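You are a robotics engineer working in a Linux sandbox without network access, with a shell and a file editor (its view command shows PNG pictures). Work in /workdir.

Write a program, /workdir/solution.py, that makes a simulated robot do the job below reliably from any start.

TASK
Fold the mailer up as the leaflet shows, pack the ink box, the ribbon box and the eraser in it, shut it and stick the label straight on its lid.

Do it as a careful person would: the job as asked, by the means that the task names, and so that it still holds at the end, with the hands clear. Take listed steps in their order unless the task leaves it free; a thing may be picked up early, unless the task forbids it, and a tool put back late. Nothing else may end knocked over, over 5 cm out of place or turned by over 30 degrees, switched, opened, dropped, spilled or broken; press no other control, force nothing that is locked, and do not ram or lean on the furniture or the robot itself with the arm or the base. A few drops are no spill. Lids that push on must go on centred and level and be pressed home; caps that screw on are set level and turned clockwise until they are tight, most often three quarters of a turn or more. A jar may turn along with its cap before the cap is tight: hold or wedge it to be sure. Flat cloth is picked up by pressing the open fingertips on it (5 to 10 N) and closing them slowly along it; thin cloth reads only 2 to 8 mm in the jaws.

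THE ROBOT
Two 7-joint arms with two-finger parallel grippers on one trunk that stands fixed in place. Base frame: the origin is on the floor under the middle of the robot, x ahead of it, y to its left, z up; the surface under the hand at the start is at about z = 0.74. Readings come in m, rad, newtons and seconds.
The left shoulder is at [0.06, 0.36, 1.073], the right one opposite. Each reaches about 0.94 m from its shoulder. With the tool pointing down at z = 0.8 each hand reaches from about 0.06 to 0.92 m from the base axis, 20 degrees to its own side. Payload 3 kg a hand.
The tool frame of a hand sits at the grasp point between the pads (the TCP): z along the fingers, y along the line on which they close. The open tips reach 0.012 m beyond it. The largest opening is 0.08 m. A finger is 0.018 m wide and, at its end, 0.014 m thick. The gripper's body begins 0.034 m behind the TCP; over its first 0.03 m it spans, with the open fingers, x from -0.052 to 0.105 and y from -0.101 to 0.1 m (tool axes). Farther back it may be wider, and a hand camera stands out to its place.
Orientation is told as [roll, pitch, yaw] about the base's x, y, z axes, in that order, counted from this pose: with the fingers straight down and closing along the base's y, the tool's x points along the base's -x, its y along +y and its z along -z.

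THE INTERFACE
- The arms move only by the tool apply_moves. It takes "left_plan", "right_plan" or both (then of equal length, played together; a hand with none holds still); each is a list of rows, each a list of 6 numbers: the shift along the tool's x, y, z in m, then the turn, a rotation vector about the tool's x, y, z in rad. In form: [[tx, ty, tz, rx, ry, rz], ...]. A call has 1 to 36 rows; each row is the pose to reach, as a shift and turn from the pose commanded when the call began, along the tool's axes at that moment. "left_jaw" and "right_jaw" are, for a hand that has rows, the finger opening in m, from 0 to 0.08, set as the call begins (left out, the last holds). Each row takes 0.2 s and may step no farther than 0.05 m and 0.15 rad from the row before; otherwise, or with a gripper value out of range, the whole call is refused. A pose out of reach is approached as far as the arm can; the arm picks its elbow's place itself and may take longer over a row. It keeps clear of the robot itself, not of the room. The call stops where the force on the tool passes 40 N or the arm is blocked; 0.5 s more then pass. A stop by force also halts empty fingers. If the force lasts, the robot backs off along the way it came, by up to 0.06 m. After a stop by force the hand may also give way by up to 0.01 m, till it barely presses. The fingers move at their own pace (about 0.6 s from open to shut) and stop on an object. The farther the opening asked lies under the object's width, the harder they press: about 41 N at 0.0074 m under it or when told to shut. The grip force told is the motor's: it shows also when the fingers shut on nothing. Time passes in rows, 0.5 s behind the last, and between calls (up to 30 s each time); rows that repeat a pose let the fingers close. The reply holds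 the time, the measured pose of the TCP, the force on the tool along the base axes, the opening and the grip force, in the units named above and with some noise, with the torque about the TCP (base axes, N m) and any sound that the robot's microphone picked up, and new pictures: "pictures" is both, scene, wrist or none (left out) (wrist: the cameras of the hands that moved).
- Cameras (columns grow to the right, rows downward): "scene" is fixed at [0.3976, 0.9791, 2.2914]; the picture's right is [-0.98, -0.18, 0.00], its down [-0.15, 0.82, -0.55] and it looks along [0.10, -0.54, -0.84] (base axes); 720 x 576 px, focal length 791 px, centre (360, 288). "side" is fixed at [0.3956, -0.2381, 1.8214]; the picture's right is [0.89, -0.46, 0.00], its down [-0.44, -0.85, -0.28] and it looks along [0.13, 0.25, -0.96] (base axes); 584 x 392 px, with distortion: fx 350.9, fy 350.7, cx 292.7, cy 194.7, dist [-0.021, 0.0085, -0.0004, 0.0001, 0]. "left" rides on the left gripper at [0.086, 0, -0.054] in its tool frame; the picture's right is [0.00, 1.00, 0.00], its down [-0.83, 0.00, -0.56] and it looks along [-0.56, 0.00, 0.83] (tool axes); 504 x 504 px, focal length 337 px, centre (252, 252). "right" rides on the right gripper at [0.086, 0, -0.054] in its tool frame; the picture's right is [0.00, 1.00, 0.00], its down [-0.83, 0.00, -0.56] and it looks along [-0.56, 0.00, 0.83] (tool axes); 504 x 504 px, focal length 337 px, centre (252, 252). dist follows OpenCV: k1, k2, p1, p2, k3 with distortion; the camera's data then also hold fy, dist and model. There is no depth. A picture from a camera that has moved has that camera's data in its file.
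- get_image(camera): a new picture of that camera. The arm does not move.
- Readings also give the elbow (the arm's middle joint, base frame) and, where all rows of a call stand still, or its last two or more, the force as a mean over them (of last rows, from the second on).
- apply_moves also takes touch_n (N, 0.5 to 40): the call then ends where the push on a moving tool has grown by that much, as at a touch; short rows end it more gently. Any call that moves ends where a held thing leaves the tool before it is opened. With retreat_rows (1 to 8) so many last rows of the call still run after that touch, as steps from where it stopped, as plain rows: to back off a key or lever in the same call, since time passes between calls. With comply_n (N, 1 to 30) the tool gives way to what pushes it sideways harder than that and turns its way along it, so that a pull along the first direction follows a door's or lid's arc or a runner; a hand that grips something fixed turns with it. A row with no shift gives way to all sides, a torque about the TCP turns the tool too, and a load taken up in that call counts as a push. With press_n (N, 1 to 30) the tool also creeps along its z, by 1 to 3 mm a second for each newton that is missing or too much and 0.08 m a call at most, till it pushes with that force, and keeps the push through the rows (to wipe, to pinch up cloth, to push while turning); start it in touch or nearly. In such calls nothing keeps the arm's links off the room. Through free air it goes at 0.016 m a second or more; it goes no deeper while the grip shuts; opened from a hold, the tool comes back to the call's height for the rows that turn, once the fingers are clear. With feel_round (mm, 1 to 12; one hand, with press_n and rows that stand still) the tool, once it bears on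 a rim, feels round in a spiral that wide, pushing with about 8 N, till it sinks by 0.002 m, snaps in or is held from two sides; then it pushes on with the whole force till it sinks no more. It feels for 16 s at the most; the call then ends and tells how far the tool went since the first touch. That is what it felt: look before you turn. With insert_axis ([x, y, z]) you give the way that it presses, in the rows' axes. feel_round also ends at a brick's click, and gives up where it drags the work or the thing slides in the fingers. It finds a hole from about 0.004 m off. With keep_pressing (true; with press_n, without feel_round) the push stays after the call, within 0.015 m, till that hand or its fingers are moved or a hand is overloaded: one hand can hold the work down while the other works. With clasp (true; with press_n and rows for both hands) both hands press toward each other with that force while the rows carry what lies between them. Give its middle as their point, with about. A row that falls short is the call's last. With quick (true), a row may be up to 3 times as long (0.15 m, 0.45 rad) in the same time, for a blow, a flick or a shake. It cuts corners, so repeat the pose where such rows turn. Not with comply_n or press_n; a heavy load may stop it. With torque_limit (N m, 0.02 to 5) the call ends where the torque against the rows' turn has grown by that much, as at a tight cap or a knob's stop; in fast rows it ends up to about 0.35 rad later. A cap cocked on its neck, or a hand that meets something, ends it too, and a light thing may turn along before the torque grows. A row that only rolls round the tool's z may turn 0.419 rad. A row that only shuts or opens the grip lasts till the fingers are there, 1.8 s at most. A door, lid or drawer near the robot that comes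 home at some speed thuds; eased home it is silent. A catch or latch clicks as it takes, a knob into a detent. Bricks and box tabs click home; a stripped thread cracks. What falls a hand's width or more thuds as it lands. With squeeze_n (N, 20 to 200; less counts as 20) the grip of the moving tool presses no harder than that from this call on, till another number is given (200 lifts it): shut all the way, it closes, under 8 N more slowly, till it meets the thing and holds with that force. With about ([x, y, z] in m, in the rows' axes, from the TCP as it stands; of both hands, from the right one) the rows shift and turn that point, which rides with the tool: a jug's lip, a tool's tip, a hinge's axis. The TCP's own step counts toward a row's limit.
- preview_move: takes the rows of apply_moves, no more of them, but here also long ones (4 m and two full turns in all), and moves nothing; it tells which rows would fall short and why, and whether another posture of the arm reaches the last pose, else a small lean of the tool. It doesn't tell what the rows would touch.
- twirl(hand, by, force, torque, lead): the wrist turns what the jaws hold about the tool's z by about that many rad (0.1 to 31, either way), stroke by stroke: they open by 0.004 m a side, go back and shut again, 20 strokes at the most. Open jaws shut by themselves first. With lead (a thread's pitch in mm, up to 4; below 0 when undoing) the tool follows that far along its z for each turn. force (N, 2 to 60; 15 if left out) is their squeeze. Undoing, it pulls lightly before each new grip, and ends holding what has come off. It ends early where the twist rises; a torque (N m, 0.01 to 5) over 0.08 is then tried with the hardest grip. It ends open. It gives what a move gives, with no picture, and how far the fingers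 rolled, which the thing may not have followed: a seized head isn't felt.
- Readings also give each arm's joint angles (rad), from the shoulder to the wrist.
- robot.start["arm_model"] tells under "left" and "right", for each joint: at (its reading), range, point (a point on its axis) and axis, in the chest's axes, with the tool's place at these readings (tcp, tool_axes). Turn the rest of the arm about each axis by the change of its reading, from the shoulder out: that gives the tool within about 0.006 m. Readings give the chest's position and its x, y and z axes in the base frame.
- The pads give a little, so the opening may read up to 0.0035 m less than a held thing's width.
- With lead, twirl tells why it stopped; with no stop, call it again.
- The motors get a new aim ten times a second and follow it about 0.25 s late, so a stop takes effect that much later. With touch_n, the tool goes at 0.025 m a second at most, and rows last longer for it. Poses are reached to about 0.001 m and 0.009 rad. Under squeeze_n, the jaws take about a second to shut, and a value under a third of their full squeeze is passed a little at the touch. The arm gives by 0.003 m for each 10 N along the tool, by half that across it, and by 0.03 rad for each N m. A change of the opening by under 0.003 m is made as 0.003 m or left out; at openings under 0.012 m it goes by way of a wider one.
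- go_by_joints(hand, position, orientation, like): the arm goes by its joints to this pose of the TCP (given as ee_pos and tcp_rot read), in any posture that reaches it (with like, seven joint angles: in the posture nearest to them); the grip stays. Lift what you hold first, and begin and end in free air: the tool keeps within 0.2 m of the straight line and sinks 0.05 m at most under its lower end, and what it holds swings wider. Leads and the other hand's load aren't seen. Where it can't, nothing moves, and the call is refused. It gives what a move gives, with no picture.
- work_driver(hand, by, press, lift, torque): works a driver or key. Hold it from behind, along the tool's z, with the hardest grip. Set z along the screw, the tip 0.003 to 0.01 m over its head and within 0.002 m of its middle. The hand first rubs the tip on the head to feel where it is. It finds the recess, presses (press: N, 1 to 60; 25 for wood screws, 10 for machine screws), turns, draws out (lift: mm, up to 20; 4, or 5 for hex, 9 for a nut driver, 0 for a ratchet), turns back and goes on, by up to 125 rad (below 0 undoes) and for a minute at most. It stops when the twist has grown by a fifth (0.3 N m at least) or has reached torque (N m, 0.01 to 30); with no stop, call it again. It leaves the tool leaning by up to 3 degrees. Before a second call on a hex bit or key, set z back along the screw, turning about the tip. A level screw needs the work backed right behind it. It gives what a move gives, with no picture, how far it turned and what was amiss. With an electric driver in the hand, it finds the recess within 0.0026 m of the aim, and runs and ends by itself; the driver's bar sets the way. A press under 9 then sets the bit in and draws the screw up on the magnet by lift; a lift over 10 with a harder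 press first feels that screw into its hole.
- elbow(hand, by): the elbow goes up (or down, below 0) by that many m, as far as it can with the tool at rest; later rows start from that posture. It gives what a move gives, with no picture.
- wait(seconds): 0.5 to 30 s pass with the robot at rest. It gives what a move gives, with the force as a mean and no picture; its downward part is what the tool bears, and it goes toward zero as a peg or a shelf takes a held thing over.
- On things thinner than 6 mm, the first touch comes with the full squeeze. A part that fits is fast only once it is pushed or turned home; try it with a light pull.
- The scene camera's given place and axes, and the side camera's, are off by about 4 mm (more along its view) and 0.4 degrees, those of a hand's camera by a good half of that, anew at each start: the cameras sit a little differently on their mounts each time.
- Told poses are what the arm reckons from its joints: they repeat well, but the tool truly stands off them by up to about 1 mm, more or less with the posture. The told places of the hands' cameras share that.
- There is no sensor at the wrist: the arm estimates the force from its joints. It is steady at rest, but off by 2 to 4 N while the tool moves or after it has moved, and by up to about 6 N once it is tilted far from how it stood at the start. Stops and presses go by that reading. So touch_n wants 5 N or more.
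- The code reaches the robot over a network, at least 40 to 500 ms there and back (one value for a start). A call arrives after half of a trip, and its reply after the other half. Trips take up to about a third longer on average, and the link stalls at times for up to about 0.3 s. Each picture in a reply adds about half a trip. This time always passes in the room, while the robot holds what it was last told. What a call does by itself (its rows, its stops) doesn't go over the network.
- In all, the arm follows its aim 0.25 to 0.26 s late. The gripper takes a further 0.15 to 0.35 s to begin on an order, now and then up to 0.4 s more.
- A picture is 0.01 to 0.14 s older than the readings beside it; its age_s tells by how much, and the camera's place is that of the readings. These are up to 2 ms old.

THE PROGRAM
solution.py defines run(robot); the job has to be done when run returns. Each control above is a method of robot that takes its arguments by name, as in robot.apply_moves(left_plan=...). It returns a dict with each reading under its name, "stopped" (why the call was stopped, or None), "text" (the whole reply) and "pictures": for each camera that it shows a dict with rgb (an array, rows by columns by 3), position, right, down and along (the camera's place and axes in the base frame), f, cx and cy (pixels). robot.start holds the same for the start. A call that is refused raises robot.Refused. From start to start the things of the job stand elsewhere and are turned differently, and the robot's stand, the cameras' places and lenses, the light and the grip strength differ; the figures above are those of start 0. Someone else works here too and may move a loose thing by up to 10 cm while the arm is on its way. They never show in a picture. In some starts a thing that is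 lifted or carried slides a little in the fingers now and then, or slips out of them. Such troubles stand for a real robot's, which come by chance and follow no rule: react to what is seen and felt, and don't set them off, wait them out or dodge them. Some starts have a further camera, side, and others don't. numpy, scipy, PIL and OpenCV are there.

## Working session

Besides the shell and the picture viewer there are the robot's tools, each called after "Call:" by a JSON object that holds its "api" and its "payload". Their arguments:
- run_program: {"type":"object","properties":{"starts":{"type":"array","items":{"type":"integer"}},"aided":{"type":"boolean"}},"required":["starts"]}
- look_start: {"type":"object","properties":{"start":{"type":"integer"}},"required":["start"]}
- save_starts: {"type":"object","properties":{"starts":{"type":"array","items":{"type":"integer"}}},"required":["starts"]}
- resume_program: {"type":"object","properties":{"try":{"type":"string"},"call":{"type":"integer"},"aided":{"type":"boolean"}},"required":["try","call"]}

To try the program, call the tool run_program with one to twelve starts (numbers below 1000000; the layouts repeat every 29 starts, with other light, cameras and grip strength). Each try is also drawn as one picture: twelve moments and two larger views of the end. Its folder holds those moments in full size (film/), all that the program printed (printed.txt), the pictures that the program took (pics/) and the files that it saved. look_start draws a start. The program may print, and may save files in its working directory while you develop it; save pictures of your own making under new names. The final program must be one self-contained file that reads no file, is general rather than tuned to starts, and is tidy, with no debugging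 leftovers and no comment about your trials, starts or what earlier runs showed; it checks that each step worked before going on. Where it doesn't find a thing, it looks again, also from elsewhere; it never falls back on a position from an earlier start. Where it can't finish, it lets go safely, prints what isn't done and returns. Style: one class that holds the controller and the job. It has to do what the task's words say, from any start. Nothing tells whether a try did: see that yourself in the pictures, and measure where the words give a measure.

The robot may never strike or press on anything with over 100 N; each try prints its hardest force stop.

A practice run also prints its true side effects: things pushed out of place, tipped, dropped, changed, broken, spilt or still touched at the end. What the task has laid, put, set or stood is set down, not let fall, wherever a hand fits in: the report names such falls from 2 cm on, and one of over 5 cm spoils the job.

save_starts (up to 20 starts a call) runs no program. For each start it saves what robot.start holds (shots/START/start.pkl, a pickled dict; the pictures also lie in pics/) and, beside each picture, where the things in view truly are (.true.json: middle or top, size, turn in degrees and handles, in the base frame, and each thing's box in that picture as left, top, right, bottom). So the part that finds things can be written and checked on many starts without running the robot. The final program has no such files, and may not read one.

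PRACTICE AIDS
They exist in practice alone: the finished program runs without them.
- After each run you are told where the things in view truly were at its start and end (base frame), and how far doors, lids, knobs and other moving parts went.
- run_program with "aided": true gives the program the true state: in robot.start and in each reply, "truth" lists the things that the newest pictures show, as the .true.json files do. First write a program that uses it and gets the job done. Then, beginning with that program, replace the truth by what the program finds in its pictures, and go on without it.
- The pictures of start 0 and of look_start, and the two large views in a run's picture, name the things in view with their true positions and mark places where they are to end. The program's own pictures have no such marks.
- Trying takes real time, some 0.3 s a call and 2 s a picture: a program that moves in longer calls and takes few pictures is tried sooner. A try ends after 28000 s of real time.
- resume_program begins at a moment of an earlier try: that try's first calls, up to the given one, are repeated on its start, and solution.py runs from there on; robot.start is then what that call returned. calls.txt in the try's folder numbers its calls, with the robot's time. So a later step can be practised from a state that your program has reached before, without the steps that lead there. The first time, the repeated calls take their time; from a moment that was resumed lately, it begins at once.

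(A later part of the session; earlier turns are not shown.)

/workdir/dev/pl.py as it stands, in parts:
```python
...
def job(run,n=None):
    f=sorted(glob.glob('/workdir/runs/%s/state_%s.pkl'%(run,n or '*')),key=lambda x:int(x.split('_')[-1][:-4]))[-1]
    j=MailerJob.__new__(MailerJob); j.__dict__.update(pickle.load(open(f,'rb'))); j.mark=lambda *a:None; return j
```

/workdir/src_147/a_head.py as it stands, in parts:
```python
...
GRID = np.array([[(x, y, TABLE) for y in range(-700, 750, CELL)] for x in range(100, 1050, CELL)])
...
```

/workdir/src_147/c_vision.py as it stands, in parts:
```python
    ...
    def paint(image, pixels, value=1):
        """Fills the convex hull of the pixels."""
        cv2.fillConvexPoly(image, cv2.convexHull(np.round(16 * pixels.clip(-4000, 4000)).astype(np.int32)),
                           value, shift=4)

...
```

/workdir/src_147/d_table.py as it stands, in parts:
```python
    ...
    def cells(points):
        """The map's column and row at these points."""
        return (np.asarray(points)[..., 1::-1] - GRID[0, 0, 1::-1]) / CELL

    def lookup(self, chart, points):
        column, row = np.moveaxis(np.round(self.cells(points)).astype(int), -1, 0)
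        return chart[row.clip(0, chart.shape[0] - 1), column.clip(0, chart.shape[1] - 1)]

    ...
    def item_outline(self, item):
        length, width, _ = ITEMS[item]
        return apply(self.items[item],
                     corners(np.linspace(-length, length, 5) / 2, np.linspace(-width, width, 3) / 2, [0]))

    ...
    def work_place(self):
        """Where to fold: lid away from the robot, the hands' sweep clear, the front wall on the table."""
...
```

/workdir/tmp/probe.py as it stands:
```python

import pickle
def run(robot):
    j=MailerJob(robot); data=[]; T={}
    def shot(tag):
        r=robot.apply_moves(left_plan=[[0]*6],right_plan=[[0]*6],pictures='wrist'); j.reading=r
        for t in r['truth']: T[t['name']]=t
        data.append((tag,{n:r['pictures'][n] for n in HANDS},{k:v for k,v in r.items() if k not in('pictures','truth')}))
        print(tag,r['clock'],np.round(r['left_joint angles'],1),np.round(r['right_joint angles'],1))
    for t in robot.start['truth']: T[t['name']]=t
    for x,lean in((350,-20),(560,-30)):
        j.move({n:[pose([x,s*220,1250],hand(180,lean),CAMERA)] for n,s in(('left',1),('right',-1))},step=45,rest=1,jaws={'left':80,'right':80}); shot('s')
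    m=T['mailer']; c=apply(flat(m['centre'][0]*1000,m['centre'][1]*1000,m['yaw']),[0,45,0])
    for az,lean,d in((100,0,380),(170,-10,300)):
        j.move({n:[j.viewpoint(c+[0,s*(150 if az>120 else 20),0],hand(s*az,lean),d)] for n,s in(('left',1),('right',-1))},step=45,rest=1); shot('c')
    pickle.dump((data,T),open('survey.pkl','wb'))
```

```bash
cd /workdir; cut -c1-150 runs/147_start372/calls.txt | sed -n 60,150p; ls runs/147_start372/pics | wc -l; ls runs/147_start372/pics | head -80 | tr '\n' ' '; cat src/g_job.py; cat dev/mk.sh; ls dev
```

```text
60 108.2 s apply_moves
61 109.1 s apply_moves
62 111.1 s apply_moves
63 112.4 s apply_moves
64 114.2 s apply_moves
65 115.6 s go_by_joints
66 116.8 s apply_moves
67 117.6 s apply_moves
68 122.6 s apply_moves
69 123.9 s go_by_joints
70 125.1 s apply_moves
71 127.6 s apply_moves
72 128.9 s apply_moves
73 129.7 s apply_moves
74 131.8 s apply_moves
75 133.8 s apply_moves
76 136.0 s apply_moves
77 138.1 s apply_moves
78 139.5 s apply_moves
79 141.5 s apply_moves
80 143.2 s apply_moves
81 146.0 s apply_moves
82 147.2 s apply_moves
83 149.1 s apply_moves
84 150.3 s apply_moves
85 151.1 s apply_moves
86 153.2 s apply_moves
87 154.4 s apply_moves
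88 156.2 s apply_moves
89 157.6 s go_by_joints
90 158.8 s apply_moves
91 159.6 s apply_moves
92 164.0 s apply_moves
93 165.3 s go_by_joints
94 166.5 s apply_moves
95 168.9 s apply_moves
96 170.2 s apply_moves
97 171.0 s apply_moves
98 173.0 s apply_moves
99 175.0 s apply_moves
100 177.2 s apply_moves
101 179.3 s apply_moves
102 180.7 s apply_moves
103 182.7 s apply_moves
104 184.4 s apply_moves
105 187.2 s apply_moves
106 188.4 s apply_moves
107 190.5 s apply_moves
108 191.7 s apply_moves
109 192.5 s apply_moves
110 194.4 s apply_moves
111 195.8 s go_by_joints
112 197.0 s apply_moves
113 198.6 s apply_moves
114 199.9 s go_by_joints
115 201.2 s apply_moves
116 202.0 s apply_moves
117 206.5 s apply_moves
118 207.8 s go_by_joints
119 209.0 s apply_moves
120 211.6 s apply_moves
121 212.9 s apply_moves
122 213.7 s apply_moves
123 215.7 s apply_moves
124 217.7 s apply_moves
125 219.9 s apply_moves
126 221.8 s apply_moves
127 223.3 s apply_moves
128 225.1 s apply_moves
129 226.7 s apply_moves
130 229.6 s apply_moves
131 230.8 s apply_moves
132 232.7 s apply_moves
133 233.9 s apply_moves
134 234.7 s apply_moves
135 236.8 s apply_moves
136 238.0 s apply_moves
137 239.8 s apply_moves
138 241.2 s go_by_joints
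139 242.4 s apply_moves
140 243.2 s apply_moves
141 247.8 s apply_moves
142 249.1 s go_by_joints
143 250.3 s apply_moves
144 252.9 s apply_moves
145 254.2 s apply_moves
146 255.0 s apply_moves
147 257.1 s apply_moves
148 258.9 s apply_moves
149 261.2 s apply_moves
150 263.4 s apply_moves
110
000_left.json 000_left.png 000_right.json 000_right.png 000_scene.json 000_scene.png 000_side.json 000_side.png 006_left.json 006_left.png 006_right.json 006_right.png 012_left.json 012_left.png 012_right.json 012_right.png 020_left.json 020_left.png 034_left.json 034_left.png 047_left.json 047_left.png 047_right.json 047_right.png 055_left.json 055_left.png 055_right.json 055_right.png 063_left.json 063_left.png 078_left.json 078_left.png 078_right.json 078_right.png 085_left.json 085_left.png 085_right.json 085_right.png 093_left.json 093_left.png 108_left.json 108_left.png 108_right.json 108_right.png 115_left.json 115_left.png 115_right.json 115_right.png 122_left.json 122_left.png 136_left.json 136_left.png 136_right.json 136_right.png 144_left.json 144_left.png 144_right.json 144_right.png 151_left.json 151_left.png 165_left.json 165_left.png 165_right.json 165_right.png 172_left.json 172_left.png 172_right.json 172_right.png 178_left.json 178_left.png 192_left.json 192_left.png 192_right.json 192_right.png 198_left.json 198_left.png 198_right.json 198_right.png 205_left.json 205_left.png 
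    # ---------------------------------------------------------------- the job

    def ensure(self, step, check, tries=4):
        """Does a step, and does it again until the check finds that it has worked."""
        for _ in range(tries):
            self.attempt(step)
            if self.persist(check):
                return
        raise RuntimeError('the step did not work')

    def attempt(self, action):
        """Does something that may fail."""
        try:
            action()
        except RuntimeError as trouble:
            self.recover(trouble)

    def persist(self, action):
        """What the action returns, after a second go if there was trouble."""
        try:
            return action()
        except RuntimeError as trouble:
            self.recover(trouble)
        return action()

    def prepare(self):
        self.make_room()
        if not (self.persist(self.calibrate) or self.calibrate()):
            raise RuntimeError('the blank does not look as it should')

    def raise_walls(self):
        flaps, ears = ['lid', 'tuck'], ['left front ear', 'right front ear']
        self.ensure(self.fold_front, lambda: self.inspect({'front': 68}) < 20)
        self.ensure(self.fold_back, lambda: self.inspect({'back': 60}, ['front', *flaps]) < 15)
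        self.ensure(self.crease_front, lambda: self.inspect({'front': 86}, ['back', *flaps, *ears]) < 7)

    def turn_ears_in(self):
        for side in HANDS:
            ears = {f'{side} front ear': 75, f'{side} back ear': 75}
            self.ensure(lambda: self.fold_ears(side), lambda: self.inspect(ears, ['front', 'back', 'lid', 'tuck']) < 14)

    def roll_sides(self):
        for side in ('right', 'left'):
            self.ensure(lambda: self.fold_side(side), lambda: self.side_latched(side))

    def pack_items(self):
        for item in ITEMS:
            for _ in range(5):
                self.attempt(lambda: self.pack(item))
                self.persist(lambda: self.locate(item))
                if self.seated(item):
                    break
            if not self.in_tray(item):
                raise RuntimeError(f'the {item} could not be packed')
        self.persist(lambda: self.inspect({}, ['lid', 'tuck']))

    def shut_lid(self):
        flaps = {'left wing': 95, 'right wing': 95, 'tuck': 54}
        self.ensure(self.fold_lid_flaps, lambda: self.inspect(flaps, ['lid']) < 12 and len(self.creased) == 2)
        self.ensure(self.shut, lambda: self.inspect({'lid': 90}) < 10)
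        if self.ajar:
            raise RuntimeError('something keeps the lid from going home')

    def stick_label(self):
        self.ensure(self.peel_label, self.label_held, tries=5)
        self.attempt(self.lay_label)
        self.ensure(self.rub_label, self.labelled, tries=2)

    def work(self):
        """Does the whole job, or as much of it as can be done."""
        steps = [self.prepare, self.raise_walls, self.turn_ears_in, self.roll_sides, self.pack_items, self.shut_lid,
                 self.stick_label]
        try:
            while steps:
                steps[0]()
                steps.pop(0)
            for name in HANDS:
                self.withdraw(name)
        except (RuntimeError, ValueError, self.robot.Refused) as trouble:
            self.recover(trouble)
        print('not done: ' + ', '.join(step.__name__.replace('_', ' ') for step in steps) if steps else 'done')


def run(robot):
    MailerJob(robot).work()
#!/bin/bash
# usage: mk.sh 'python body of run(robot)'
cd /workdir; (cat src/*.py | sed '/^def run(robot)/,$d'; cat dev/stub.py dev/probe.py; echo "def run(robot):"; echo "$1" | sed 's/^/    /') > solution.py; python3 -m pyflakes solution.py 2>/dev/null; python3 -m py_compile solution.py
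L.sh
__pycache__
arms.py
chk.py
cols.py
dry.py
ed.py
final.sh
final_119.py
final_120.py
final_132.py
final_142.py
final_144.py
final_147.py
fk.py
ik.py
land.py
last.sh
layouts.py
lc.sh
lg.sh
lib.py
mk.sh
model.py
mont.py
n1.py
n2.py
n3.py
n4.py
n5.py
n6.py
n7.py
n8.py
n8b.py
pl.py
post.py
probe.py
rect.py
steps.py
stub.py
t1.py
t2.py
t3.py
t4.py
t5.py
tops.py
vt.py
wrap.py
```

View /workdir/tmp/a.png

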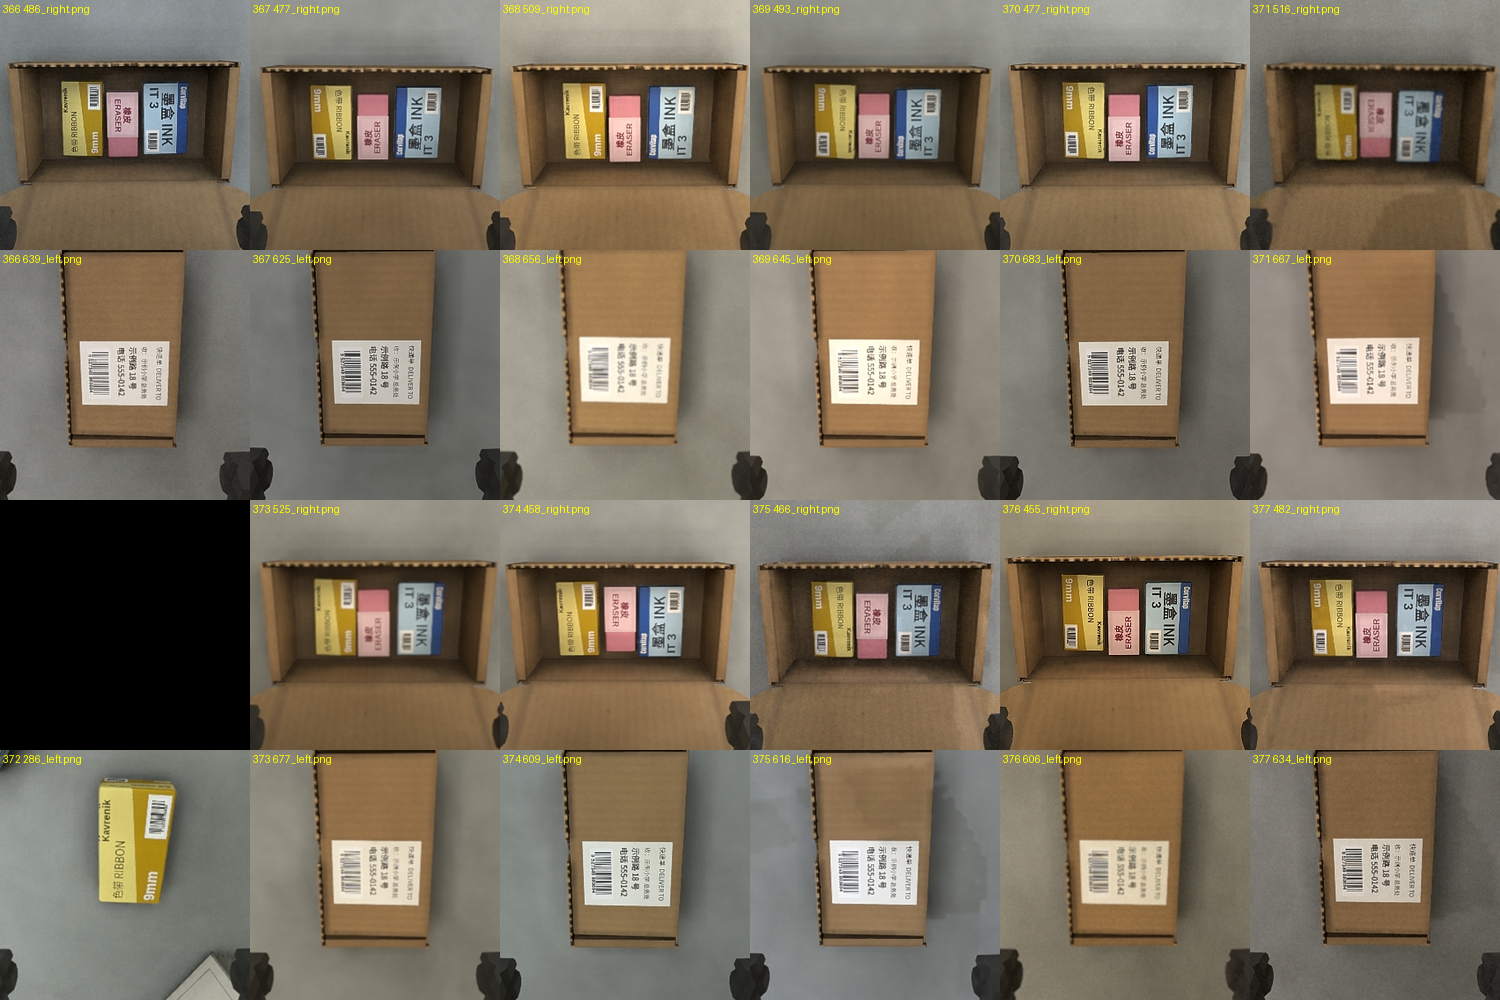

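```bash
cd /workdir; cat dev/lib.py | head -80; cat dev/layouts.py | head -60; cat dev/stub.py | head -70; grep -n "def look" -A32 src/*.py | head -80; grep -n "ZONE\|BEHIND_LID\|HAND_OUTLINE\|^GRID\|^CELL" src/a_head.py
```

```text
import numpy as np, os, sys, time, json, re
from scipy.spatial.transform import Rotation as Rot
R0=np.diag([-1.,1,-1]); D=np.pi/180
def rpy(r,p,y): return Rot.from_euler('xyz',[r,p,y]).as_matrix()@R0
def Rx(a): return Rot.from_rotvec([a*D,0,0]).as_matrix()
def Ry(a): return Rot.from_rotvec([0,a*D,0]).as_matrix()
def Rz(a): return Rot.from_rotvec([0,0,a*D]).as_matrix()
SH={'mailer front wall':'F','mailer back wall':'B','mailer lid':'lid','mailer tuck flap':'tuck'}
for s_,n_ in(('left','L'),('right','R')):
    for a_,b_ in(('front ear','fe'),('back ear','be'),('outer wall','o'),('wall top','t'),('inner wall','i'),('lid wing','w')):
        SH[f'mailer {s_} {a_}']=n_+b_
class C:
    def __init__(s,robot):
        s.r=robot; s.last=robot.start; s.cmd={}; s.T={}; s.n=0; s.jaw={}; s.held=set()
        for h in('left','right'): s.sync(h)
        s.upd(robot.start)
    def upd(s,r):
        s.now={t['name']:t for t in r.get('truth',[])}; s.T.update(s.now)
    def meas(s,h): return np.array(s.last[h+'_ee_pos']), rpy(*s.last[h+'_tcp_rot'])
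    def sync(s,h): s.cmd[h]=s.meas(h)
    def frame(s):
        m=s.T['mailer']; a=m['yaw']; c=np.array(m['centre']); 
        s.Mo=np.array([c[0],c[1],0.74]); s.MR=Rz(a)
    def W(s,p,R):
        "mailer frame mm (tip point) -> world TCP"
        Rw=s.MR@R
        return s.Mo+s.MR@(np.array(p,float)/1000)-Rw@np.array([0,0,0.012]),Rw
    def tip(s,h):
        p,R=s.meas(h); return s.MR.T@(p+R@np.array([0,0,.012])-s.Mo)*1000
    def rep(s,tag='',hs=('left','right')):
        o=f"[{s.n}] {tag} t={s.last.get('clock')} "
        for h in hs:
            o+=f"{h[0]}:{np.round(s.tip(h),1).tolist()} F{np.round(s.MR.T@np.array(s.last[h+'_wrist_force']),1).tolist()} o{s.last[h+'_opening']*1000:.1f} "
        if s.last.get('stopped'): o+=' STOP '+str(s.last['stopped'])[8:80]
        for l in s.last['text'].split('\n'):
            if any(w in l for w in('sound','click','heard','short','thud')): o+=' | '+l[:200]
        m=s.now.get('mailer')
        if m: o+=f" M{m['centre']} y{m['yaw']} t{m['tilt']} "
        o+=' '.join(f"{SH[n]}={t['now']:.0f}" for n,t in sorted(s.now.items(),key=lambda x:SH.get(x[0],'')) if n in SH and abs(t['now'])>0.5)
        print(o,flush=True)
    def call(s,**k):
        s.last=s.r.apply_moves(**k); s.n+=1; s.upd(s.last); s.log(k); return s.last
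    def log(s,k):
        o=f"[{s.n}] "+' '.join(f"{a}={v if 'plan' not in a else len(v)}" for a,v in k.items())
        if hasattr(s,'MR'):
            for h in('left','right'): o+=f" {h[0]}:{np.round(s.tip(h),1).tolist()} F{np.round(s.MR.T@np.array(s.last[h+'_wrist_force']),1).tolist()} o{s.last[h+'_opening']*1000:.1f}"
        o+=' | '+' | '.join(l for l in s.last['text'].split('\n') if not re.match(r'(clock|left|right|chest)[_: ]',l) or 'hand' in l)
        open('log.txt','a').write(o+'\n')
        open('q.txt','a').write(json.dumps([s.n,s.last['left_joint angles'],s.last['right_joint angles']],default=list)+'\n')
        for l in s.last['text'].split('\n'):
            if 'leant' in l: print(f'[{s.n}]',l)
    def pic(s,cam):
        r=s.r.get_image(camera=cam); s.n+=1; s.upd(r); return r
    def wait(s,t):
        s.last=s.r.wait(seconds=t); s.n+=1; s.upd(s.last)
    def move(s,left=None,right=None,step=.03,turn=.12,hold=1,tag=None,**k):
        "left/right: list of world poses (p,R), equal length"
        P={h:v for h,v in(('left',left),('right',right)) if v is not None}
        P={h:([v] if isinstance(v,tuple) else v) for h,v in P.items()}
        N=max(len(v) for v in P.values())
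        P={h:[s.cmd[h]]+v+[v[-1]]*(N-len(v)) for h,v in P.items()}
        seq={h:[] for h in P}
        for i in range(N):
            n=1
            for h,v in P.items():
                n=max(n,np.ceil(np.linalg.norm(v[i+1][0]-v[i][0])/step-1e-6),np.ceil(Rot.from_matrix(v[i][1].T@v[i+1][1]).magnitude()/turn-1e-6))
            n=int(n)
            for h,v in P.items():
                rv=Rot.from_matrix(v[i][1].T@v[i+1][1]).as_rotvec()
                for j in range(1,n+1):
                    seq[h].append((v[i][0]+(v[i+1][0]-v[i][0])*j/n, v[i][1]@Rot.from_rotvec(rv*j/n).as_matrix()))
        for h in seq: seq[h]+=[seq[h][-1]]*hold
        for h in('left','right'):
            if h+'_jaw' in k:
                if s.jaw.get(h)==k[h+'_jaw']: del k[h+'_jaw']
                else: s.jaw[h]=k[h+'_jaw']
        L=len(next(iter(seq.values()))); pics=k.pop('pictures',None); i=0
        while i<L:
            j=min(L,i+36)
            for h in seq:
import json,glob,numpy as np,pickle
def truth(s):
    T={}
    for f in glob.glob(f'/workdir/shots/{s}/pics/*.true.json'):
        t=json.load(open(f))
        for o in (t if isinstance(t,list) else t.get('things',t)): T[o['name']]=o
    return T
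if __name__=='__main__':
    for s in range(29):
        T=truth(s); f=lambda n:('%.2f %5.2f %4d'%(*T[n]['centre'][:2],T[n]['yaw']) if n in T else '      -        ')
        print('%2d'%s,'M',f('mailer'),'|F',f('label feeder'),'|Lf',f('leaflet'),'|i',f('ink box'),'|r',f('ribbon box'),'|e',f('eraser'),[n for n in T if not n.startswith('mailer') and n not in('label feeder','leaflet','ink box','ribbon box','eraser','label')])
    print(truth(16)['leaflet'])


# ======================= dev stub
import os, pickle, time, sys, traceback
SH={'mailer front wall':'front','mailer back wall':'back','mailer lid':'lid','mailer tuck flap':'tuck'}
for s_ in HANDS:
    for a_,b_ in(('front ear','front ear'),('back ear','back ear'),('outer wall','outer'),('wall top','ridge'),('inner wall','inner'),('lid wing','wing')): SH[f'mailer {s_} {a_}']=f'{s_} {b_}'
def ab(n): return n if ' ' not in n else n[0].upper()+''.join(w[0] for w in n.split()[1:])
class Spy:
    def __init__(s,r):
        s.r=r; s.start=r.start; s.Refused=r.Refused; s.n=0; s.T={}; s.now={}; s.job=None; s.f=open('log.txt','w'); s.up(r.start)
    def up(s,r):
        if 'truth' in r:
            s.now={t['name']:t for t in r['truth']}; s.moved=''
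            for n in('mailer','label feeder',*ITEMS):
                if n in s.now and n in s.T:
                    d=1e3*(np.array(s.now[n]['centre'])-s.T[n]['centre'])
                    if np.linalg.norm(d)>(3 if n=='label feeder' else 14): s.moved+=f" MOVED {n} {d.round()} {wrap(s.now[n]['yaw']-s.T[n]['yaw']):.0f}"
            s.T.update(s.now)
    def line(s,r,names=HANDS):
        j=s.job; o=''
        if 'left_ee_pos' not in r: return o
        B=np.eye(4) if j.base is None else np.linalg.inv(j.base)
        for h in names:
            R=Rotation.from_euler('xyz',r[h+'_tcp_rot']).as_matrix()@hand(180); p=apply(B,1e3*np.array(r[h+'_ee_pos'])+R[:,2]*TIP); F=B[:3,:3]@r.get(h+'_mean force',r[h+'_wrist_force'])
            o+=f" {h[0].upper()}({p[0]:.1f},{p[1]:.1f},{p[2]:.1f}) F({F[0]:.0f},{F[1]:.0f},{F[2]:.0f}) o{r[h+'_opening']*1e3:.1f}g{r[h+'_grasp_force']:.0f} q{r[h+'_joint angles'][2]:.1f},{r[h+'_joint angles'][4]:.1f},{r[h+'_joint angles'][5]:.1f}"
        m=s.now.get('mailer')
        if m and j.base is not None:
            p=apply(B,1e3*np.array(m['centre'])); o+=f" M({p[0]:.0f},{p[1]:.0f},{p[2]:.0f} y{wrap(m['yaw']-heading(j.base)):.0f} t{m['tilt']})"
        t=s.now.get('label')
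        if t and s.lab and j.label is not None:
            F=np.linalg.inv(j.label) if np.linalg.norm(1e3*np.array(t['centre'])-j.label[:3,3])<100 else B; p=apply(F,1e3*np.array(t['centre'])); o+=f" LAB({p[0]:.0f},{p[1]:.0f},{p[2]:.0f} y{wrap(t['yaw']+heading(F)):.0f} t{t['tilt']})"
        o+=' '+' '.join(f"{ab(SH[n])}={t['now']:.0f}" for n,t in sorted(s.now.items(),key=lambda x:SH.get(x[0],'')) if n in SH and abs(t['now'])>.7)
        o+=getattr(s,'moved','')
        if r.get('stopped'): o+=' STOP '+r['stopped'][:110]
        for l in r['text'].split('\n'):
            if any(w in l for w in('heard','short','leant','out of reach')): o+=' | '+l[:160]
        return o
    check=told=lab=both=False
    def margin(s,a):
        hs=[h for h in HANDS if h+'_plan' in a]; j=s.job
        if len(hs)!=1: return ''
        h=hs[0]; rows=np.array(a[h+'_plan']); A=j.aim[h]; d=apply(j.aim[PARTNER[h]],(0,0,-100))-apply(A,rows[-1,:3]*1000+(0,0,-100)); d[2]=0
        if np.linalg.norm(d)>420 or abs(rows[:,:3]).max()<.008: return ''
        d=A[:3,:3].T@d/np.linalg.norm(d); o=''
        for m in(24,12):
            t=s.r.preview_move(**{h+'_plan':(rows+[*d*m/1000,0,0,0]).tolist()})['text']; s.n+=1
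            if 'short by' not in t: break
            o=f' MARGIN<{m} '+re.search(r'row \d+: [^;]*',t).group(0)[:50]+f'/{len(rows)}'
        return o
    def __getattr__(s,k):
        fn=getattr(s.r,k)
        def call(**a):
            mg=s.margin(a) if k=='apply_moves' and s.check else ''
            r=fn(**a); s.n+=1; s.up(r); names=[h for h in HANDS if h+'_plan' in a or a.get('hand')==h]
            if k=='go_by_joints' and not s.told: s.told=True; s.f.write(r['text'][:300].replace('\n',' / ')+' ... '+r['text'][-200:].replace('\n',' / ')+'\n')
            fr=[f.name for f in traceback.extract_stack() if f.filename==__file__ or f.filename.endswith('solution.py')]
            fr=[f for f in fr if f not in('run','call','move','go','wrapped','<module>','ensure','<lambda>','work')]
            if s.both: names=HANDS
            s.f.write(f"[{s.n}] {r.get('clock',0):.0f}s {'.'.join(fr[-2:])}{s.line(r,names)}{mg}\n"); s.f.flush(); return r
        return call
def dev(robot,stages,resume=None,check=False):
    spy=Spy(robot); spy.check=check; j=MailerJob(spy); spy.job=j
    if resume:
        import glob
        S=pickle.load(open(glob.glob('/workdir/runs/%s/state_%d.pkl'%resume)[0],'rb')); j.__dict__.update({k:v for k,v in S.items() if v is not None}); spy.n=resume[1]
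    mf=open('marks.txt','w')
    sv=j.overview
    def overview(*a):
        V=sv(*a); pickle.dump(([{k:v for k,v in w.items() if k in('hand','told','f','cx','cy')} for w in V],spy.T),open('views_%d.pkl'%spy.n,'wb')); return V
src/c_vision.py:60:    def look(self, names=HANDS):
src/c_vision.py-61-        """Fresh views from these hands."""
src/c_vision.py-62-        self.reading = self.robot.apply_moves(**{name + '_plan': [[0.0] * 6] for name in names}, pictures='wrist')
src/c_vision.py-63-        return [self.develop(name, self.reading['pictures'][name]) for name in names]
src/c_vision.py-64-
src/c_vision.py-65-    def cardness(self, view):
src/c_vision.py-66-        """From 0 to 1: how much each pixel has the card's colour."""
src/c_vision.py-67-        brown = self.brown[view['hand']]
src/c_vision.py-68-        share = view['tint'] @ brown / (brown @ brown)
src/c_vision.py-69-        aside = np.linalg.norm(view['tint'] - share[..., None] * brown, axis=2)
src/c_vision.py-70-        return (np.clip((share - 0.3) / 0.4, 0, 1) * (aside < 0.1) * (share < 1.9)).astype(np.float32)
src/c_vision.py-71-
src/c_vision.py-72-    @staticmethod
src/c_vision.py-73-    def panel_frames(base, angle):
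src/c_vision.py-74-        frames = {'base': base}
src/c_vision.py-75-        for name in HINGES:
src/c_vision.py-76-            parent, (x, y), hinge, _ = PANELS[name]
src/c_vision.py-77-            point = (x * hinge, y * hinge, CARD / 2)
src/c_vision.py-78-            frames[name] = frames[parent] @ pose(point, spin(np.radians(angle[name]) * np.array([y, -x, 0])), point)
src/c_vision.py-79-        return frames
src/c_vision.py-80-
src/c_vision.py-81-    @staticmethod
src/c_vision.py-82-    def panel_corners(frames, name, height):
src/c_vision.py-83-        outline = PANELS[name][3]
src/c_vision.py-84-        return apply(frames[name], np.c_[outline, np.full(len(outline), height)])
src/c_vision.py-85-
src/c_vision.py-86-    def silhouette(self, view, frames):
src/c_vision.py-87-        mask = np.zeros_like(view['clear'])
src/c_vision.py-88-        for name in frames:
src/c_vision.py-89-            self.paint(mask, self.project(view, np.r_[self.panel_corners(frames, name, 0),
src/c_vision.py-90-                                                      self.panel_corners(frames, name, CARD)]))
src/c_vision.py-91-        return mask
src/c_vision.py-92-
--
src/d_table.py:8:    def lookup(self, chart, points):
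src/d_table.py-9-        column, row = np.moveaxis(np.round(self.cells(points)).astype(int), -1, 0)
src/d_table.py-10-        return chart[row.clip(0, chart.shape[0] - 1), column.clip(0, chart.shape[1] - 1)]
src/d_table.py-11-
src/d_table.py-12-    @staticmethod
src/d_table.py-13-    def distances(mask):
src/d_table.py-14-        """The distance of each cell from the mask, negative inside it."""
src/d_table.py-15-        mask = np.uint8(mask)
src/d_table.py-16-        return CELL * (cv2.distanceTransform(1 - mask, cv2.DIST_L2, 5) - cv2.distanceTransform(mask, cv2.DIST_L2, 5))
src/d_table.py-17-
src/d_table.py-18-    def footprint(self, places):
src/d_table.py-19-        """The cells that the flat blank covers in any of these frames."""
src/d_table.py-20-        mask = np.zeros(GRID.shape[:2], np.uint8)
src/d_table.py-21-        for place in places:
src/d_table.py-22-            for name in PANELS:
src/d_table.py-23-                self.paint(mask, self.cells(self.panel_corners({name: place}, name, 0)))
src/d_table.py-24-        return mask
src/d_table.py-25-
src/d_table.py-26-    def item_outline(self, item):
src/d_table.py-27-        length, width, _ = ITEMS[item]
src/d_table.py-28-        return apply(self.items[item],
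src/d_table.py-29-                     corners(np.linspace(-length, length, 5) / 2, np.linspace(-width, width, 3) / 2, [0]))
src/d_table.py-30-
src/d_table.py-31-    def overview(self, shift=0):
src/d_table.py-32-        """Views of the whole table from above."""
src/d_table.py-33-        views = []
src/d_table.py-34-        for x, y, lean in ((400, 280, -28), (540, 150, -20)):
src/d_table.py-35-            for name in self.in_turn(shift):
src/d_table.py-36-                self.travel(name, pose([x, shift - y * SIGN[name], 1250], hand(180, lean), CAMERA), jaw=80)
src/d_table.py-37-            views += self.look()
src/d_table.py-38-        return views
src/d_table.py-39-
src/d_table.py-40-    def find_blank(self, views):
64:CELL = 5
65:GRID = np.array([[(x, y, TABLE) for y in range(-700, 750, CELL)] for x in range(100, 1050, CELL)])
67:WORK_ZONE = [(90, -135), (305, -50), (305, 20), (250, 200), (125, 305), (25, 315)]
68:LOW_ZONE = [(90, -140), (280, -50), (280, 20), (150, 200), (40, 290)]
69:BEHIND_LID = [(170, 100), (170, 400)]
70:HAND_OUTLINE = np.array([(x, y, -44) for x in (-26, 0, 26) for y in np.linspace(-102, 102, 9)]
```

```bash
cd /workdir; sed -n 1,58p src/c_vision.py; cat runs/147_start372/pics/108_left.json; cat dev/pl.py | head -60; grep -n "def __init__" -A28 src/*.py | head -50; ls runs/*/views_*.pkl | wc -l
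```

```text
    # ---------------------------------------------------------------- seeing

    def camera(self, view):
        """The calibrated pose of the camera that took the picture."""
        return view['told'] @ self.mount[view['hand']]

    def project(self, view, points):
        local = apply(np.linalg.inv(self.camera(view)), points)
        return view['f'] * local[..., :2] / np.maximum(local[..., 2:], 1) + (view['cx'], view['cy']) - PIXEL

    @staticmethod
    def sample(image, pixels, outside=0):
        pixels = pixels.astype(np.float32)
        return cv2.remap(image, pixels[..., 0], pixels[..., 1], cv2.INTER_LINEAR, borderValue=outside)

    @staticmethod
    def paint(image, pixels, value=1):
        """Fills the convex hull of the pixels."""
        cv2.fillConvexPoly(image, cv2.convexHull(np.round(16 * pixels.clip(-4000, 4000)).astype(np.int32)),
                           value, shift=4)

    def hand_parts(self, name):
        """The corners of boxes that enclose the hand."""
        half = 500 * self.reading[name + '_opening']
        boxes = [[(-12, 12), (sign * (half - 2), sign * (half + depth)), span]
                 for sign in (-1, 1) for depth, span in ((18, (-20, 2)), (30, (-50, -18)))]
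        boxes += [[(-30, 30), (-105, 105), (-115, -44)], [(-55, 108), (-22, 22), (-105, -50)],
                  [(-55, 55), (-55, 55), (-280, -115)]]
        return [apply(self.measured(name), corners(*box)) for box in boxes]

    def develop(self, name, picture):
        """A picture with its camera, its colours relative to the table's, and where no hand hides the view."""
        axes = np.array([picture['right'], picture['down'], picture['along']]).T
        told = pose(1000 * np.array(picture['position']), Rotation.from_matrix(axes).as_matrix())
        view = {'hand': name, 'told': told, 'f': picture['f'], 'cx': picture['cx'], 'cy': picture['cy']}
        hidden = np.zeros(picture['rgb'].shape[:2], np.uint8)
        ahead = np.linalg.inv(view['told'])
        for owner in HANDS:
            for part in self.hand_parts(owner)[:4 if owner == name else None]:
                if apply(ahead, part)[:, 2].min() > 5:
                    self.paint(hidden, self.project(view, part))
        view['clear'] = 1 - cv2.dilate(hidden, np.ones((9, 9), np.uint8))
        rgb = cv2.GaussianBlur(picture['rgb'].astype(np.float32), (0, 0), 0.7) + 2
        if name not in self.grey:
            pixels = self.project(view, GRID[(abs(GRID[..., 0] - 550) < 150) & (abs(GRID[..., 1]) < 500)][None])
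            colours = self.sample(rgb, pixels)[self.sample(view['clear'], pixels) > 0]
            shares = colours / colours.sum(1, keepdims=True)
            grey = np.full(3, 1 / 3)
            for width in (0.07, 0.04, 0.02, 0.02):
                grey = np.median(shares[np.linalg.norm(shares - grey, axis=1) < width], axis=0)
            self.grey[name] = 3 * grey
        rgb /= self.grey[name].astype(np.float32)
        view['light'] = rgb.mean(2)
        view['level'] = np.median(view['light'])
        red, green, blue = np.moveaxis(rgb / view['light'][..., None], 2, 0)
        view['tint'] = np.dstack([(red - blue) / 2, (red + blue) / 2 - green])
        view['card'] = self.cardness(view)
        return view
{"position": [0.4016, 0.2803, 1.2506], "right": [0.0007, 1.0, 0.0017], "down": [0.994, -0.0009, 0.1094], "along": [0.1094, 0.0017, -0.994], "f": 337.1, "cx": 252.0, "cy": 252.0, "age_s": 0.023}import sys,pickle,glob,numpy as np
src=''.join(open(f).read() for f in sorted(glob.glob('/workdir/src/*.py'))); exec(src)
def job(run,n=None):
    f=sorted(glob.glob('/workdir/runs/%s/state_%s.pkl'%(run,n or '*')),key=lambda x:int(x.split('_')[-1][:-4]))[-1]
    j=MailerJob.__new__(MailerJob); j.__dict__.update(pickle.load(open(f,'rb'))); j.mark=lambda *a:None; return j
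src/a_head.py:155:    def __init__(self, robot):
src/a_head.py-156-        self.robot = robot
src/a_head.py-157-        self.reading = robot.start
src/a_head.py-158-        self.aim = {name: self.measured(name) for name in HANDS}
src/a_head.py-159-        self.jaw = {}
src/a_head.py-160-        self.mount = {name: np.eye(4) for name in HANDS}
src/a_head.py-161-        self.grey = {}
src/a_head.py-162-        self.brown = {name: np.array([0.23, -0.015]) for name in HANDS}
src/a_head.py-163-        self.base = None
src/a_head.py-164-        self.main, self.other = 'right', 'left'
src/a_head.py-165-        self.items = {}
src/a_head.py-166-        self.label = self.way = self.grip = self.edge = self.room = self.footing = None
src/a_head.py-167-        self.awkward = set()
src/a_head.py-168-        self.angle = dict.fromkeys(HINGES, 0.0)
src/a_head.py-169-        self.creased = set()
src/a_head.py-170-        self.ajar = False
src/a_head.py-171-
0ls: cannot access 'runs/*/views_*.pkl': No such file or directory
```

```bash
cd /workdir; sed -n 70,120p dev/stub.py; cat dev/probe.py | head -40; cat dev/dry.py | head -70; du -sh runs; df -h /workdir | tail -1
```

```text
        V=sv(*a); pickle.dump(([{k:v for k,v in w.items() if k in('hand','told','f','cx','cy')} for w in V],spy.T),open('views_%d.pkl'%spy.n,'wb')); return V
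    dv=j.develop
    def develop(name,pic):
        pickle.dump((name,pic,{k:v for k,v in j.reading.items() if k!='pictures'},{k:v for k,v in j.__dict__.items() if k in('base','angle','mount','grey','brown','items')},spy.now),open('look_%03d_%s.pkl'%(spy.n,name),'wb')); return dv(name,pic)
    j.develop=develop
    def mark(tag):
        pickle.dump({k:v for k,v in j.__dict__.items() if k not in('robot','reading') and not callable(v)},open('state_%d.pkl'%spy.n,'wb'))
        print(f'[{spy.n}] {j.reading["clock"]:.0f}s',tag,spy.line(j.reading,()),flush=True,file=mf)
    fl=j.find_label
    def find_label(): spy.lab=True; fl()
    j.find_label=find_label
    en=j.ensure
    def ensure(*a,**k): en(*a,**k); mark('ok')
    j.ensure=ensure
    j.mark=mark; j.spy=lambda: spy
    for st in stages:
        try: (st(j) if callable(st) else eval('j.'+st))
        except RuntimeError as e: print('FAILED',st,e); mark('fail'); break
        mark(st if isinstance(st,str) else st.__name__)
ALL=['prepare()','raise_walls()','turn_ears_in()','roll_sides()','pack_items()','shut_lid()','stick_label()']
def dropper(j):
    where={'ink box':-58,'ribbon box':48,'eraser':38}; c=j.carry; done=set(); pk=j.pack; cur=[None]
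    def pack(i): cur[0]=i; pk(i)
    def carry(name,way):
        i=cur[0]
        if i in done: return c(name,way)
        done.add(i); p=way[2].copy(); p[0,3]=where[i]; c(name,[*way[:2],p]); j.go(name,p,jaw=ITEMS[i][1]+8,rest=4); j.go(name,p,jaw=0,rest=4); j.go(name,*way[2:])
    j.pack=pack; j.carry=carry
def crease(j): j.ensure(j.crease_front, lambda: j.inspect({'front': 86}, ['back','lid','tuck','left front ear','right front ear']) < 7)

def reachtest(j):
    j.withdraw('left'); j.withdraw('right')
    for (x,y) in ((239,-312),(230,-360),(220,-420)):
      b=np.degrees(np.arctan2(y+360,x-60)); o=''
      for lean in (25,30,35):
        for az in (0,-45,-90,-135,180,135):
            turn=rot('z',b)@rot('y',lean)@hand(az); top=pose([x-11*cos(b),y-11*sin(b),TABLE+21],turn); w=np.array([cos(b),sin(b),0])
            tw=(j.twist('right',j.aim['right'])+j.twist('right',top))/2
            path=[pose([480,-380,1000],hand(-tw)),pose(150*w+(0,0,150))@top,pose(40*w+(0,0,40))@top,top,pose(100*w)@top]
            t=j.robot.preview_move(right_plan=j.rows('right',path))['text']; m=re.search(r'row \d+: [^;]*',t)
            print(x,y,lean,az,'tw%.0f'%j.twist('right',top),m.group(0)[:90] if 'short by' in t else 'ok')
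    for (x,y) in ((239,-312),(230,-360)):
        for az in (71,161,251):
            top=pose([x,y,TABLE+6],hand(az)); path=[pose([450,0,950],hand(az)),raised(top,85),top]
            t=j.robot.preview_move(left_plan=j.rows('left',path))['text']; m=re.search(r'row \d+: [^;]*',t)
            print('left',x,y,az,m.group(0)[:90] if 'short by' in t else 'ok')
def escapes(j):
    j.aim={n:j.measured(n) for n in HANDS}; A=j.aim['left']; print(j.reading['left_joint angles'], j.wrist_room('left',A), A[:3,3])
    def t(tag,*P):
        x=j.robot.preview_move(left_plan=j.rows('left',list(P)))['text']; m=re.search(r'row \d+: [^)]*',x)
        print(tag,m.group(0)[:120] if 'short by' in x else 'ok')
    for i in range(3):
        for s in (-40,-15,-4,4,15,40): t(f'shift {i} {s}',pose(s*np.eye(3)[i])@A)
    for a in 'xyz':
        for s in (-20,-8,-3,3,8,20): t(f'rot {a} {s}',pose(A[:3,3],rot(a,s)@A[:3,:3]))
    for by in (0.03,-0.03):
        try:
            r=j.robot.elbow(hand='left',by=by); print(by,r['left_joint angles'],r['text'][-200:].replace('\n',' / '))
        except j.robot.Refused as e: print(e)
# offline dry run: least wrist room per step and hand for given work places
from pl import *
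import traceback,collections
class Dry(MailerJob):
    def __init__(s,x,y,yaw=-90):
        s.base=flat(x,y,yaw); s.aim={n:pose([480,-380*SIGN[n],1040],hand(180)) for n in HANDS}; s.jaw={}; s.angle=dict.fromkeys(HINGES,0.); s.lead('right')
        s.reading={'text':'click',**{n+'_opening':0.004 for n in HANDS},**{n+'_wrist_force':[0,0,0] for n in HANDS}}; s.rec=collections.OrderedDict(); s.items={}; s.creased=set()
    def mark(s,*a): pass
    def measured(s,n): return s.aim[n]
    def holds(s,*a): return True
    def look(s,*a): return []
    def overlap(s,*a): return 0
    def note(s,n,P,tag=''):
        fr=[f.name for f in traceback.extract_stack() if f.filename=='<string>' and f.name not in('go','move','nudge','approach','travel','glide','settle','feel','hold_down','<module>','lift','bite','palm','let_go')]
        k=(fr[-1] if fr else '?')+tag+' '+n[0].upper(); s.rec[k]=min(s.rec.get(k,999),min(s.wrist_room(n,p) for p in P))
    def move(s,paths,step=30,turn=7,**k):
        for n,P in s.subdivide(paths,step,turn).items():
            if P: s.note(n,P); s.aim[n]=P[-1]
        return False
    def travel(s,n,t,*a,**k): t=s.roomy(n,t); s.aim[n]=t
    def feel(s,n,d,f,first,**k): s.nudge(n,first*np.array(d)); return np.array([0,0,f])
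    def all(s):
        s.fold_front(); s.angle['front']=66; s.fold_back(); s.angle['back']=60; s.crease_front(); s.angle['front']=85
        for n in HANDS: s.fold_ears(n)
        b=s.base
        for n in('right','left'): s.fold_side(n); s.base=b
        s.fold_lid_flaps(); s.shut(); return s.rec
if __name__=='__main__':
    P=[(355,80),(365,90),(376,150),(365,30),(372,0),(415,170),(365,-40),(400,100),(440,135)]
    R=[Dry(*p).all() for p in P]; print(' '*20,*['%8s'%('%d,%d'%p) for p in P])
    for k in dict.fromkeys(k for r in R for k in r):
        if min(r.get(k,999) for r in R)<22: print('%-20s'%k,*['%8.0f'%r.get(k,999) for r in R])
14G	runs
/dev/vda        252G   15G   67G  19% /
```

```bash
cd /workdir; dev/mk.sh 'def wrapped(j):
    pk=j.park; n=[0]
    def park(item,swept):
        j.swept_=swept; j.mark("park "+item); n[0]+=1
        if n[0]>4: raise ValueError("stop")
        pk(item,swept); j.mark("parked "+item)
    j.park=park
    try: j.make_room()
    except ValueError: pass
dev(robot,[wrapped])'
```

```text
(no output)
```

Call:
{"api": "run_program", "payload": {"starts": [372], "aided": true}}

```text
start 372: the program ran to its end; ended at 322 s after 162 calls; force stops 0; side effects: none; picture: runs/148_start372/film.png
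truly, at the start (base frame, m): mailer middle [0.348, -0.107, 0.741], turned -74.0 degrees; ink box middle [0.369, 0.189, 0.749], turned 75.0 degrees; mailer inside top [0.352, -0.106, 0.743], turned -74.0 degrees; ribbon box middle [0.52, 0.144, 0.748], turned 113.0 degrees; eraser middle [0.239, -0.312, 0.748], turned 71.0 degrees; label middle [0.518, -0.308, 0.799], turned -70.0 degrees; label feeder middle [0.553, -0.296, 0.775], turned -70.0 degrees; mailer right inner wall middle [0.4, -0.284, 0.741], turned to -0.0 degrees (shut 90.0, open 0.0); mailer right wall top middle [0.391, -0.254, 0.741], turned to -0.0 degrees (shut 90.0, open 0.0); mailer right back ear middle [0.455, -0.193, 0.741], turned to 0.0 degrees (shut 90.0, open 0.0); mailer right outer wall middle [0.383, -0.224, 0.741], turned to -0.0 degrees (shut 90.0, open 0.0); mailer right lid wing middle [0.53, -0.161, 0.741], turned to 0.0 degrees (shut 90.0, open 0.0); leaflet middle [0.782, 0.008, 0.873], turned -92.0 degrees; mailer right front ear middle [0.304, -0.237, 0.741], turned to -0.0 degrees (shut 90.0, open 0.0); mailer left lid wing middle [0.472, 0.036, 0.741], turned to 0.0 degrees (shut 90.0, open 0.0); mailer tuck flap middle [0.572, -0.042, 0.741], turned to -0.0 degrees (shut 90.0, open 0.0)
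truly, at the end (base frame, m): mailer middle [0.365, 0.03, 0.742], turned -90.0 degrees; ink box middle [0.488, 0.348, 0.749], turned 63.0 degrees; mailer inside top [0.369, 0.03, 0.743], turned -90.0 degrees; ribbon box middle [0.591, 0.298, 0.748], turned 113.0 degrees; eraser middle [0.239, -0.312, 0.748], turned 71.0 degrees; label middle [0.518, -0.308, 0.799], turned -70.0 degrees; leaflet middle [0.782, 0.008, 0.873], turned -92.0 degrees; label feeder middle [0.553, -0.296, 0.775], turned -70.0 degrees; mailer left lid wing middle [0.524, 0.133, 0.742], turned to 0.0 degrees (shut 90.0, open 0.0); mailer right lid wing middle [0.523, -0.073, 0.742], turned to 0.0 degrees (shut 90.0, open 0.0); mailer tuck flap middle [0.598, 0.03, 0.742], turned to 0.0 degrees (shut 90.0, open 0.0)
truly, parts that move: mailer right inner wall turns from 90 (shut) to 0 (open) degrees: -0 at the start, -0 to -0 on the way, -0 at the end; mailer right wall top turns from 90 (shut) to 0 (open) degrees: -0 at the start, -0 to -0 on the way, 0 at the end; mailer right back ear turns from 90 (shut) to 0 (open) degrees: 0 at the start, 0 to 0.1 on the way, 0 at the end; mailer right outer wall turns from 90 (shut) to 0 (open) degrees: -0 at the start, -0 to -0 on the way, -0 at the end; mailer right lid wing turns from 90 (shut) to 0 (open) degrees: 0 at the start, 0 to 0 on the way, 0 at the end; mailer right front ear turns from 90 (shut) to 0 (open) degrees: -0 at the start, -0 to -0 on the way, 0 at the end; mailer left lid wing turns from 90 (shut) to 0 (open) degrees: 0 at the start, 0 to 0 on the way, 0 at the end; mailer tuck flap turns from 90 (shut) to 0 (open) degrees: -0 at the start, -0 to -0 on the way, 0 at the end
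```

```bash
cd /workdir; cut -c1-100 runs/148_start372/marks.txt; ls runs/148_start372/*.pkl | tr '\n' ' '; cat > /tmp/v.py <<'E'
from pl import *
import glob,re
tiles=[]
for l in open('/workdir/runs/148_start372/marks.txt'):
    m=re.match(r'\[(\d+)\] \S+ park (\w+( box)?)',l)
    if not m: continue
    j=job('148_start372',m.group(1)); item=m.group(2)
    sw=j.swept_
    print(m.group(1),item,j.items[item][:2,3].round(),'swept dist',j.lookup(sw,j.item_outline(item)).min(),j.work_place(),j.edge)
    im=np.full(GRID.shape[:2]+(3,),200,np.uint8); im[j.footing<65]=(170,170,170); im[j.room<0]=(60,60,60); im[(sw<60)&(j.room>0)]//=np.array([1,1,2],np.uint8); im[sw<0]=(90,140,200)
    for it in j.items:
        m_=np.zeros(GRID.shape[:2],np.uint8); j.paint(m_,j.cells(j.item_outline(it))); im[m_>0]=(0,0,255)
    tiles.append(cv2.resize(im[::-1,::-1],None,fx=2.5,fy=2.5,interpolation=0))
while len(tiles)%2: tiles.append(tiles[0]*0)
cv2.imwrite('/workdir/tmp/b.png',np.vstack([np.hstack(tiles[i:i+2]) for i in range(0,len(tiles),2)]))
E
cd dev; PYTHONPATH=. python3 /tmp/v.py
```

```text
[10] 16s label spot 2.07  M(-3,-0,1 y-1 t0) 
[10] 16s park ink box  M(-3,-0,1 y-1 t0) 
[21] 39s parked ink box  M(-3,-0,1 y-1 t0) 
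[21] 39s park ribbon box  M(-3,-0,1 y-1 t0) 
[32] 59s parked ribbon box  M(-3,-0,1 y-1 t0) 
[43] 76s label spot 2.08  M(-3,-0,1 y-1 t0) 
[43] 76s park ink box  M(-3,-0,1 y-1 t0) 
[56] 104s parked ink box  M(-3,-0,1 y-1 t0) 
[56] 104s park ribbon box  M(-3,-0,1 y-1 t0) 
[67] 124s parked ribbon box  M(-3,-0,1 y-1 t0) 
[78] 141s label spot 2.08  M(-3,-1,1 y-1 t0) 
[99] 186s label spot 2.08  M(-0,0,2 y0 t0) 
[122] 240s label spot 2.09  M(-0,1,2 y-0 t0) 
[142] 282s label spot 2.09  M(-2,-1,2 y0 t0) 
[162] 322s label spot 2.09  M(-1,-1,2 y-0 t0) 
[162] 322s wrapped  M(-1,-1,2 y-0 t0) 
runs/148_start372/look_005_left.pkl runs/148_start372/look_005_right.pkl runs/148_start372/look_010_left.pkl runs/148_start372/look_010_right.pkl runs/148_start372/look_016_left.pkl runs/148_start372/look_025_left.pkl runs/148_start372/look_037_left.pkl runs/148_start372/look_037_right.pkl runs/148_start372/look_043_left.pkl runs/148_start372/look_043_right.pkl runs/148_start372/look_049_left.pkl runs/148_start372/look_060_left.pkl runs/148_start372/look_072_left.pkl runs/148_start372/look_072_right.pkl runs/148_start372/look_078_left.pkl runs/148_start372/look_078_right.pkl runs/148_start372/look_083_left.pkl runs/148_start372/look_083_right.pkl runs/148_start372/look_094_left.pkl runs/148_start372/look_094_right.pkl runs/148_start372/look_099_left.pkl runs/148_start372/look_099_right.pkl runs/148_start372/look_104_left.pkl runs/148_start372/look_104_right.pkl runs/148_start372/look_117_left.pkl runs/148_start372/look_117_right.pkl runs/148_start372/look_122_left.pkl runs/148_start372/look_122_right.pkl runs/148_start372/look_127_left.pkl runs/148_start372/look_127_right.pkl runs/148_start372/look_137_left.pkl runs/148_start372/look_137_right.pkl runs/148_start372/look_142_left.pkl runs/148_start372/look_142_right.pkl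 runs/148_start372/look_147_left.pkl runs/148_start372/look_147_right.pkl runs/148_start372/look_157_left.pkl runs/148_start372/look_157_right.pkl runs/148_start372/look_162_left.pkl runs/148_start372/look_162_right.pkl runs/148_start372/state_10.pkl runs/148_start372/state_122.pkl runs/148_start372/state_142.pkl runs/148_start372/state_162.pkl runs/148_start372/state_21.pkl runs/148_start372/state_32.pkl runs/148_start372/state_43.pkl runs/148_start372/state_56.pkl runs/148_start372/state_67.pkl runs/148_start372/state_78.pkl runs/148_start372/state_99.pkl Traceback (most recent call last):
  File "/tmp/v.py", line 1, in <module>
    from pl import *
  File "/workdir/dev/pl.py", line 2, in <module>
    src=''.join(open(f).read() for f in sorted(glob.glob('/workdir/src/*.py'))); exec(src)
                                                                                 ~~~~^^^^^
  File "<string>", line 9, in <module>
ModuleNotFoundError: No module named 'cv2'
```

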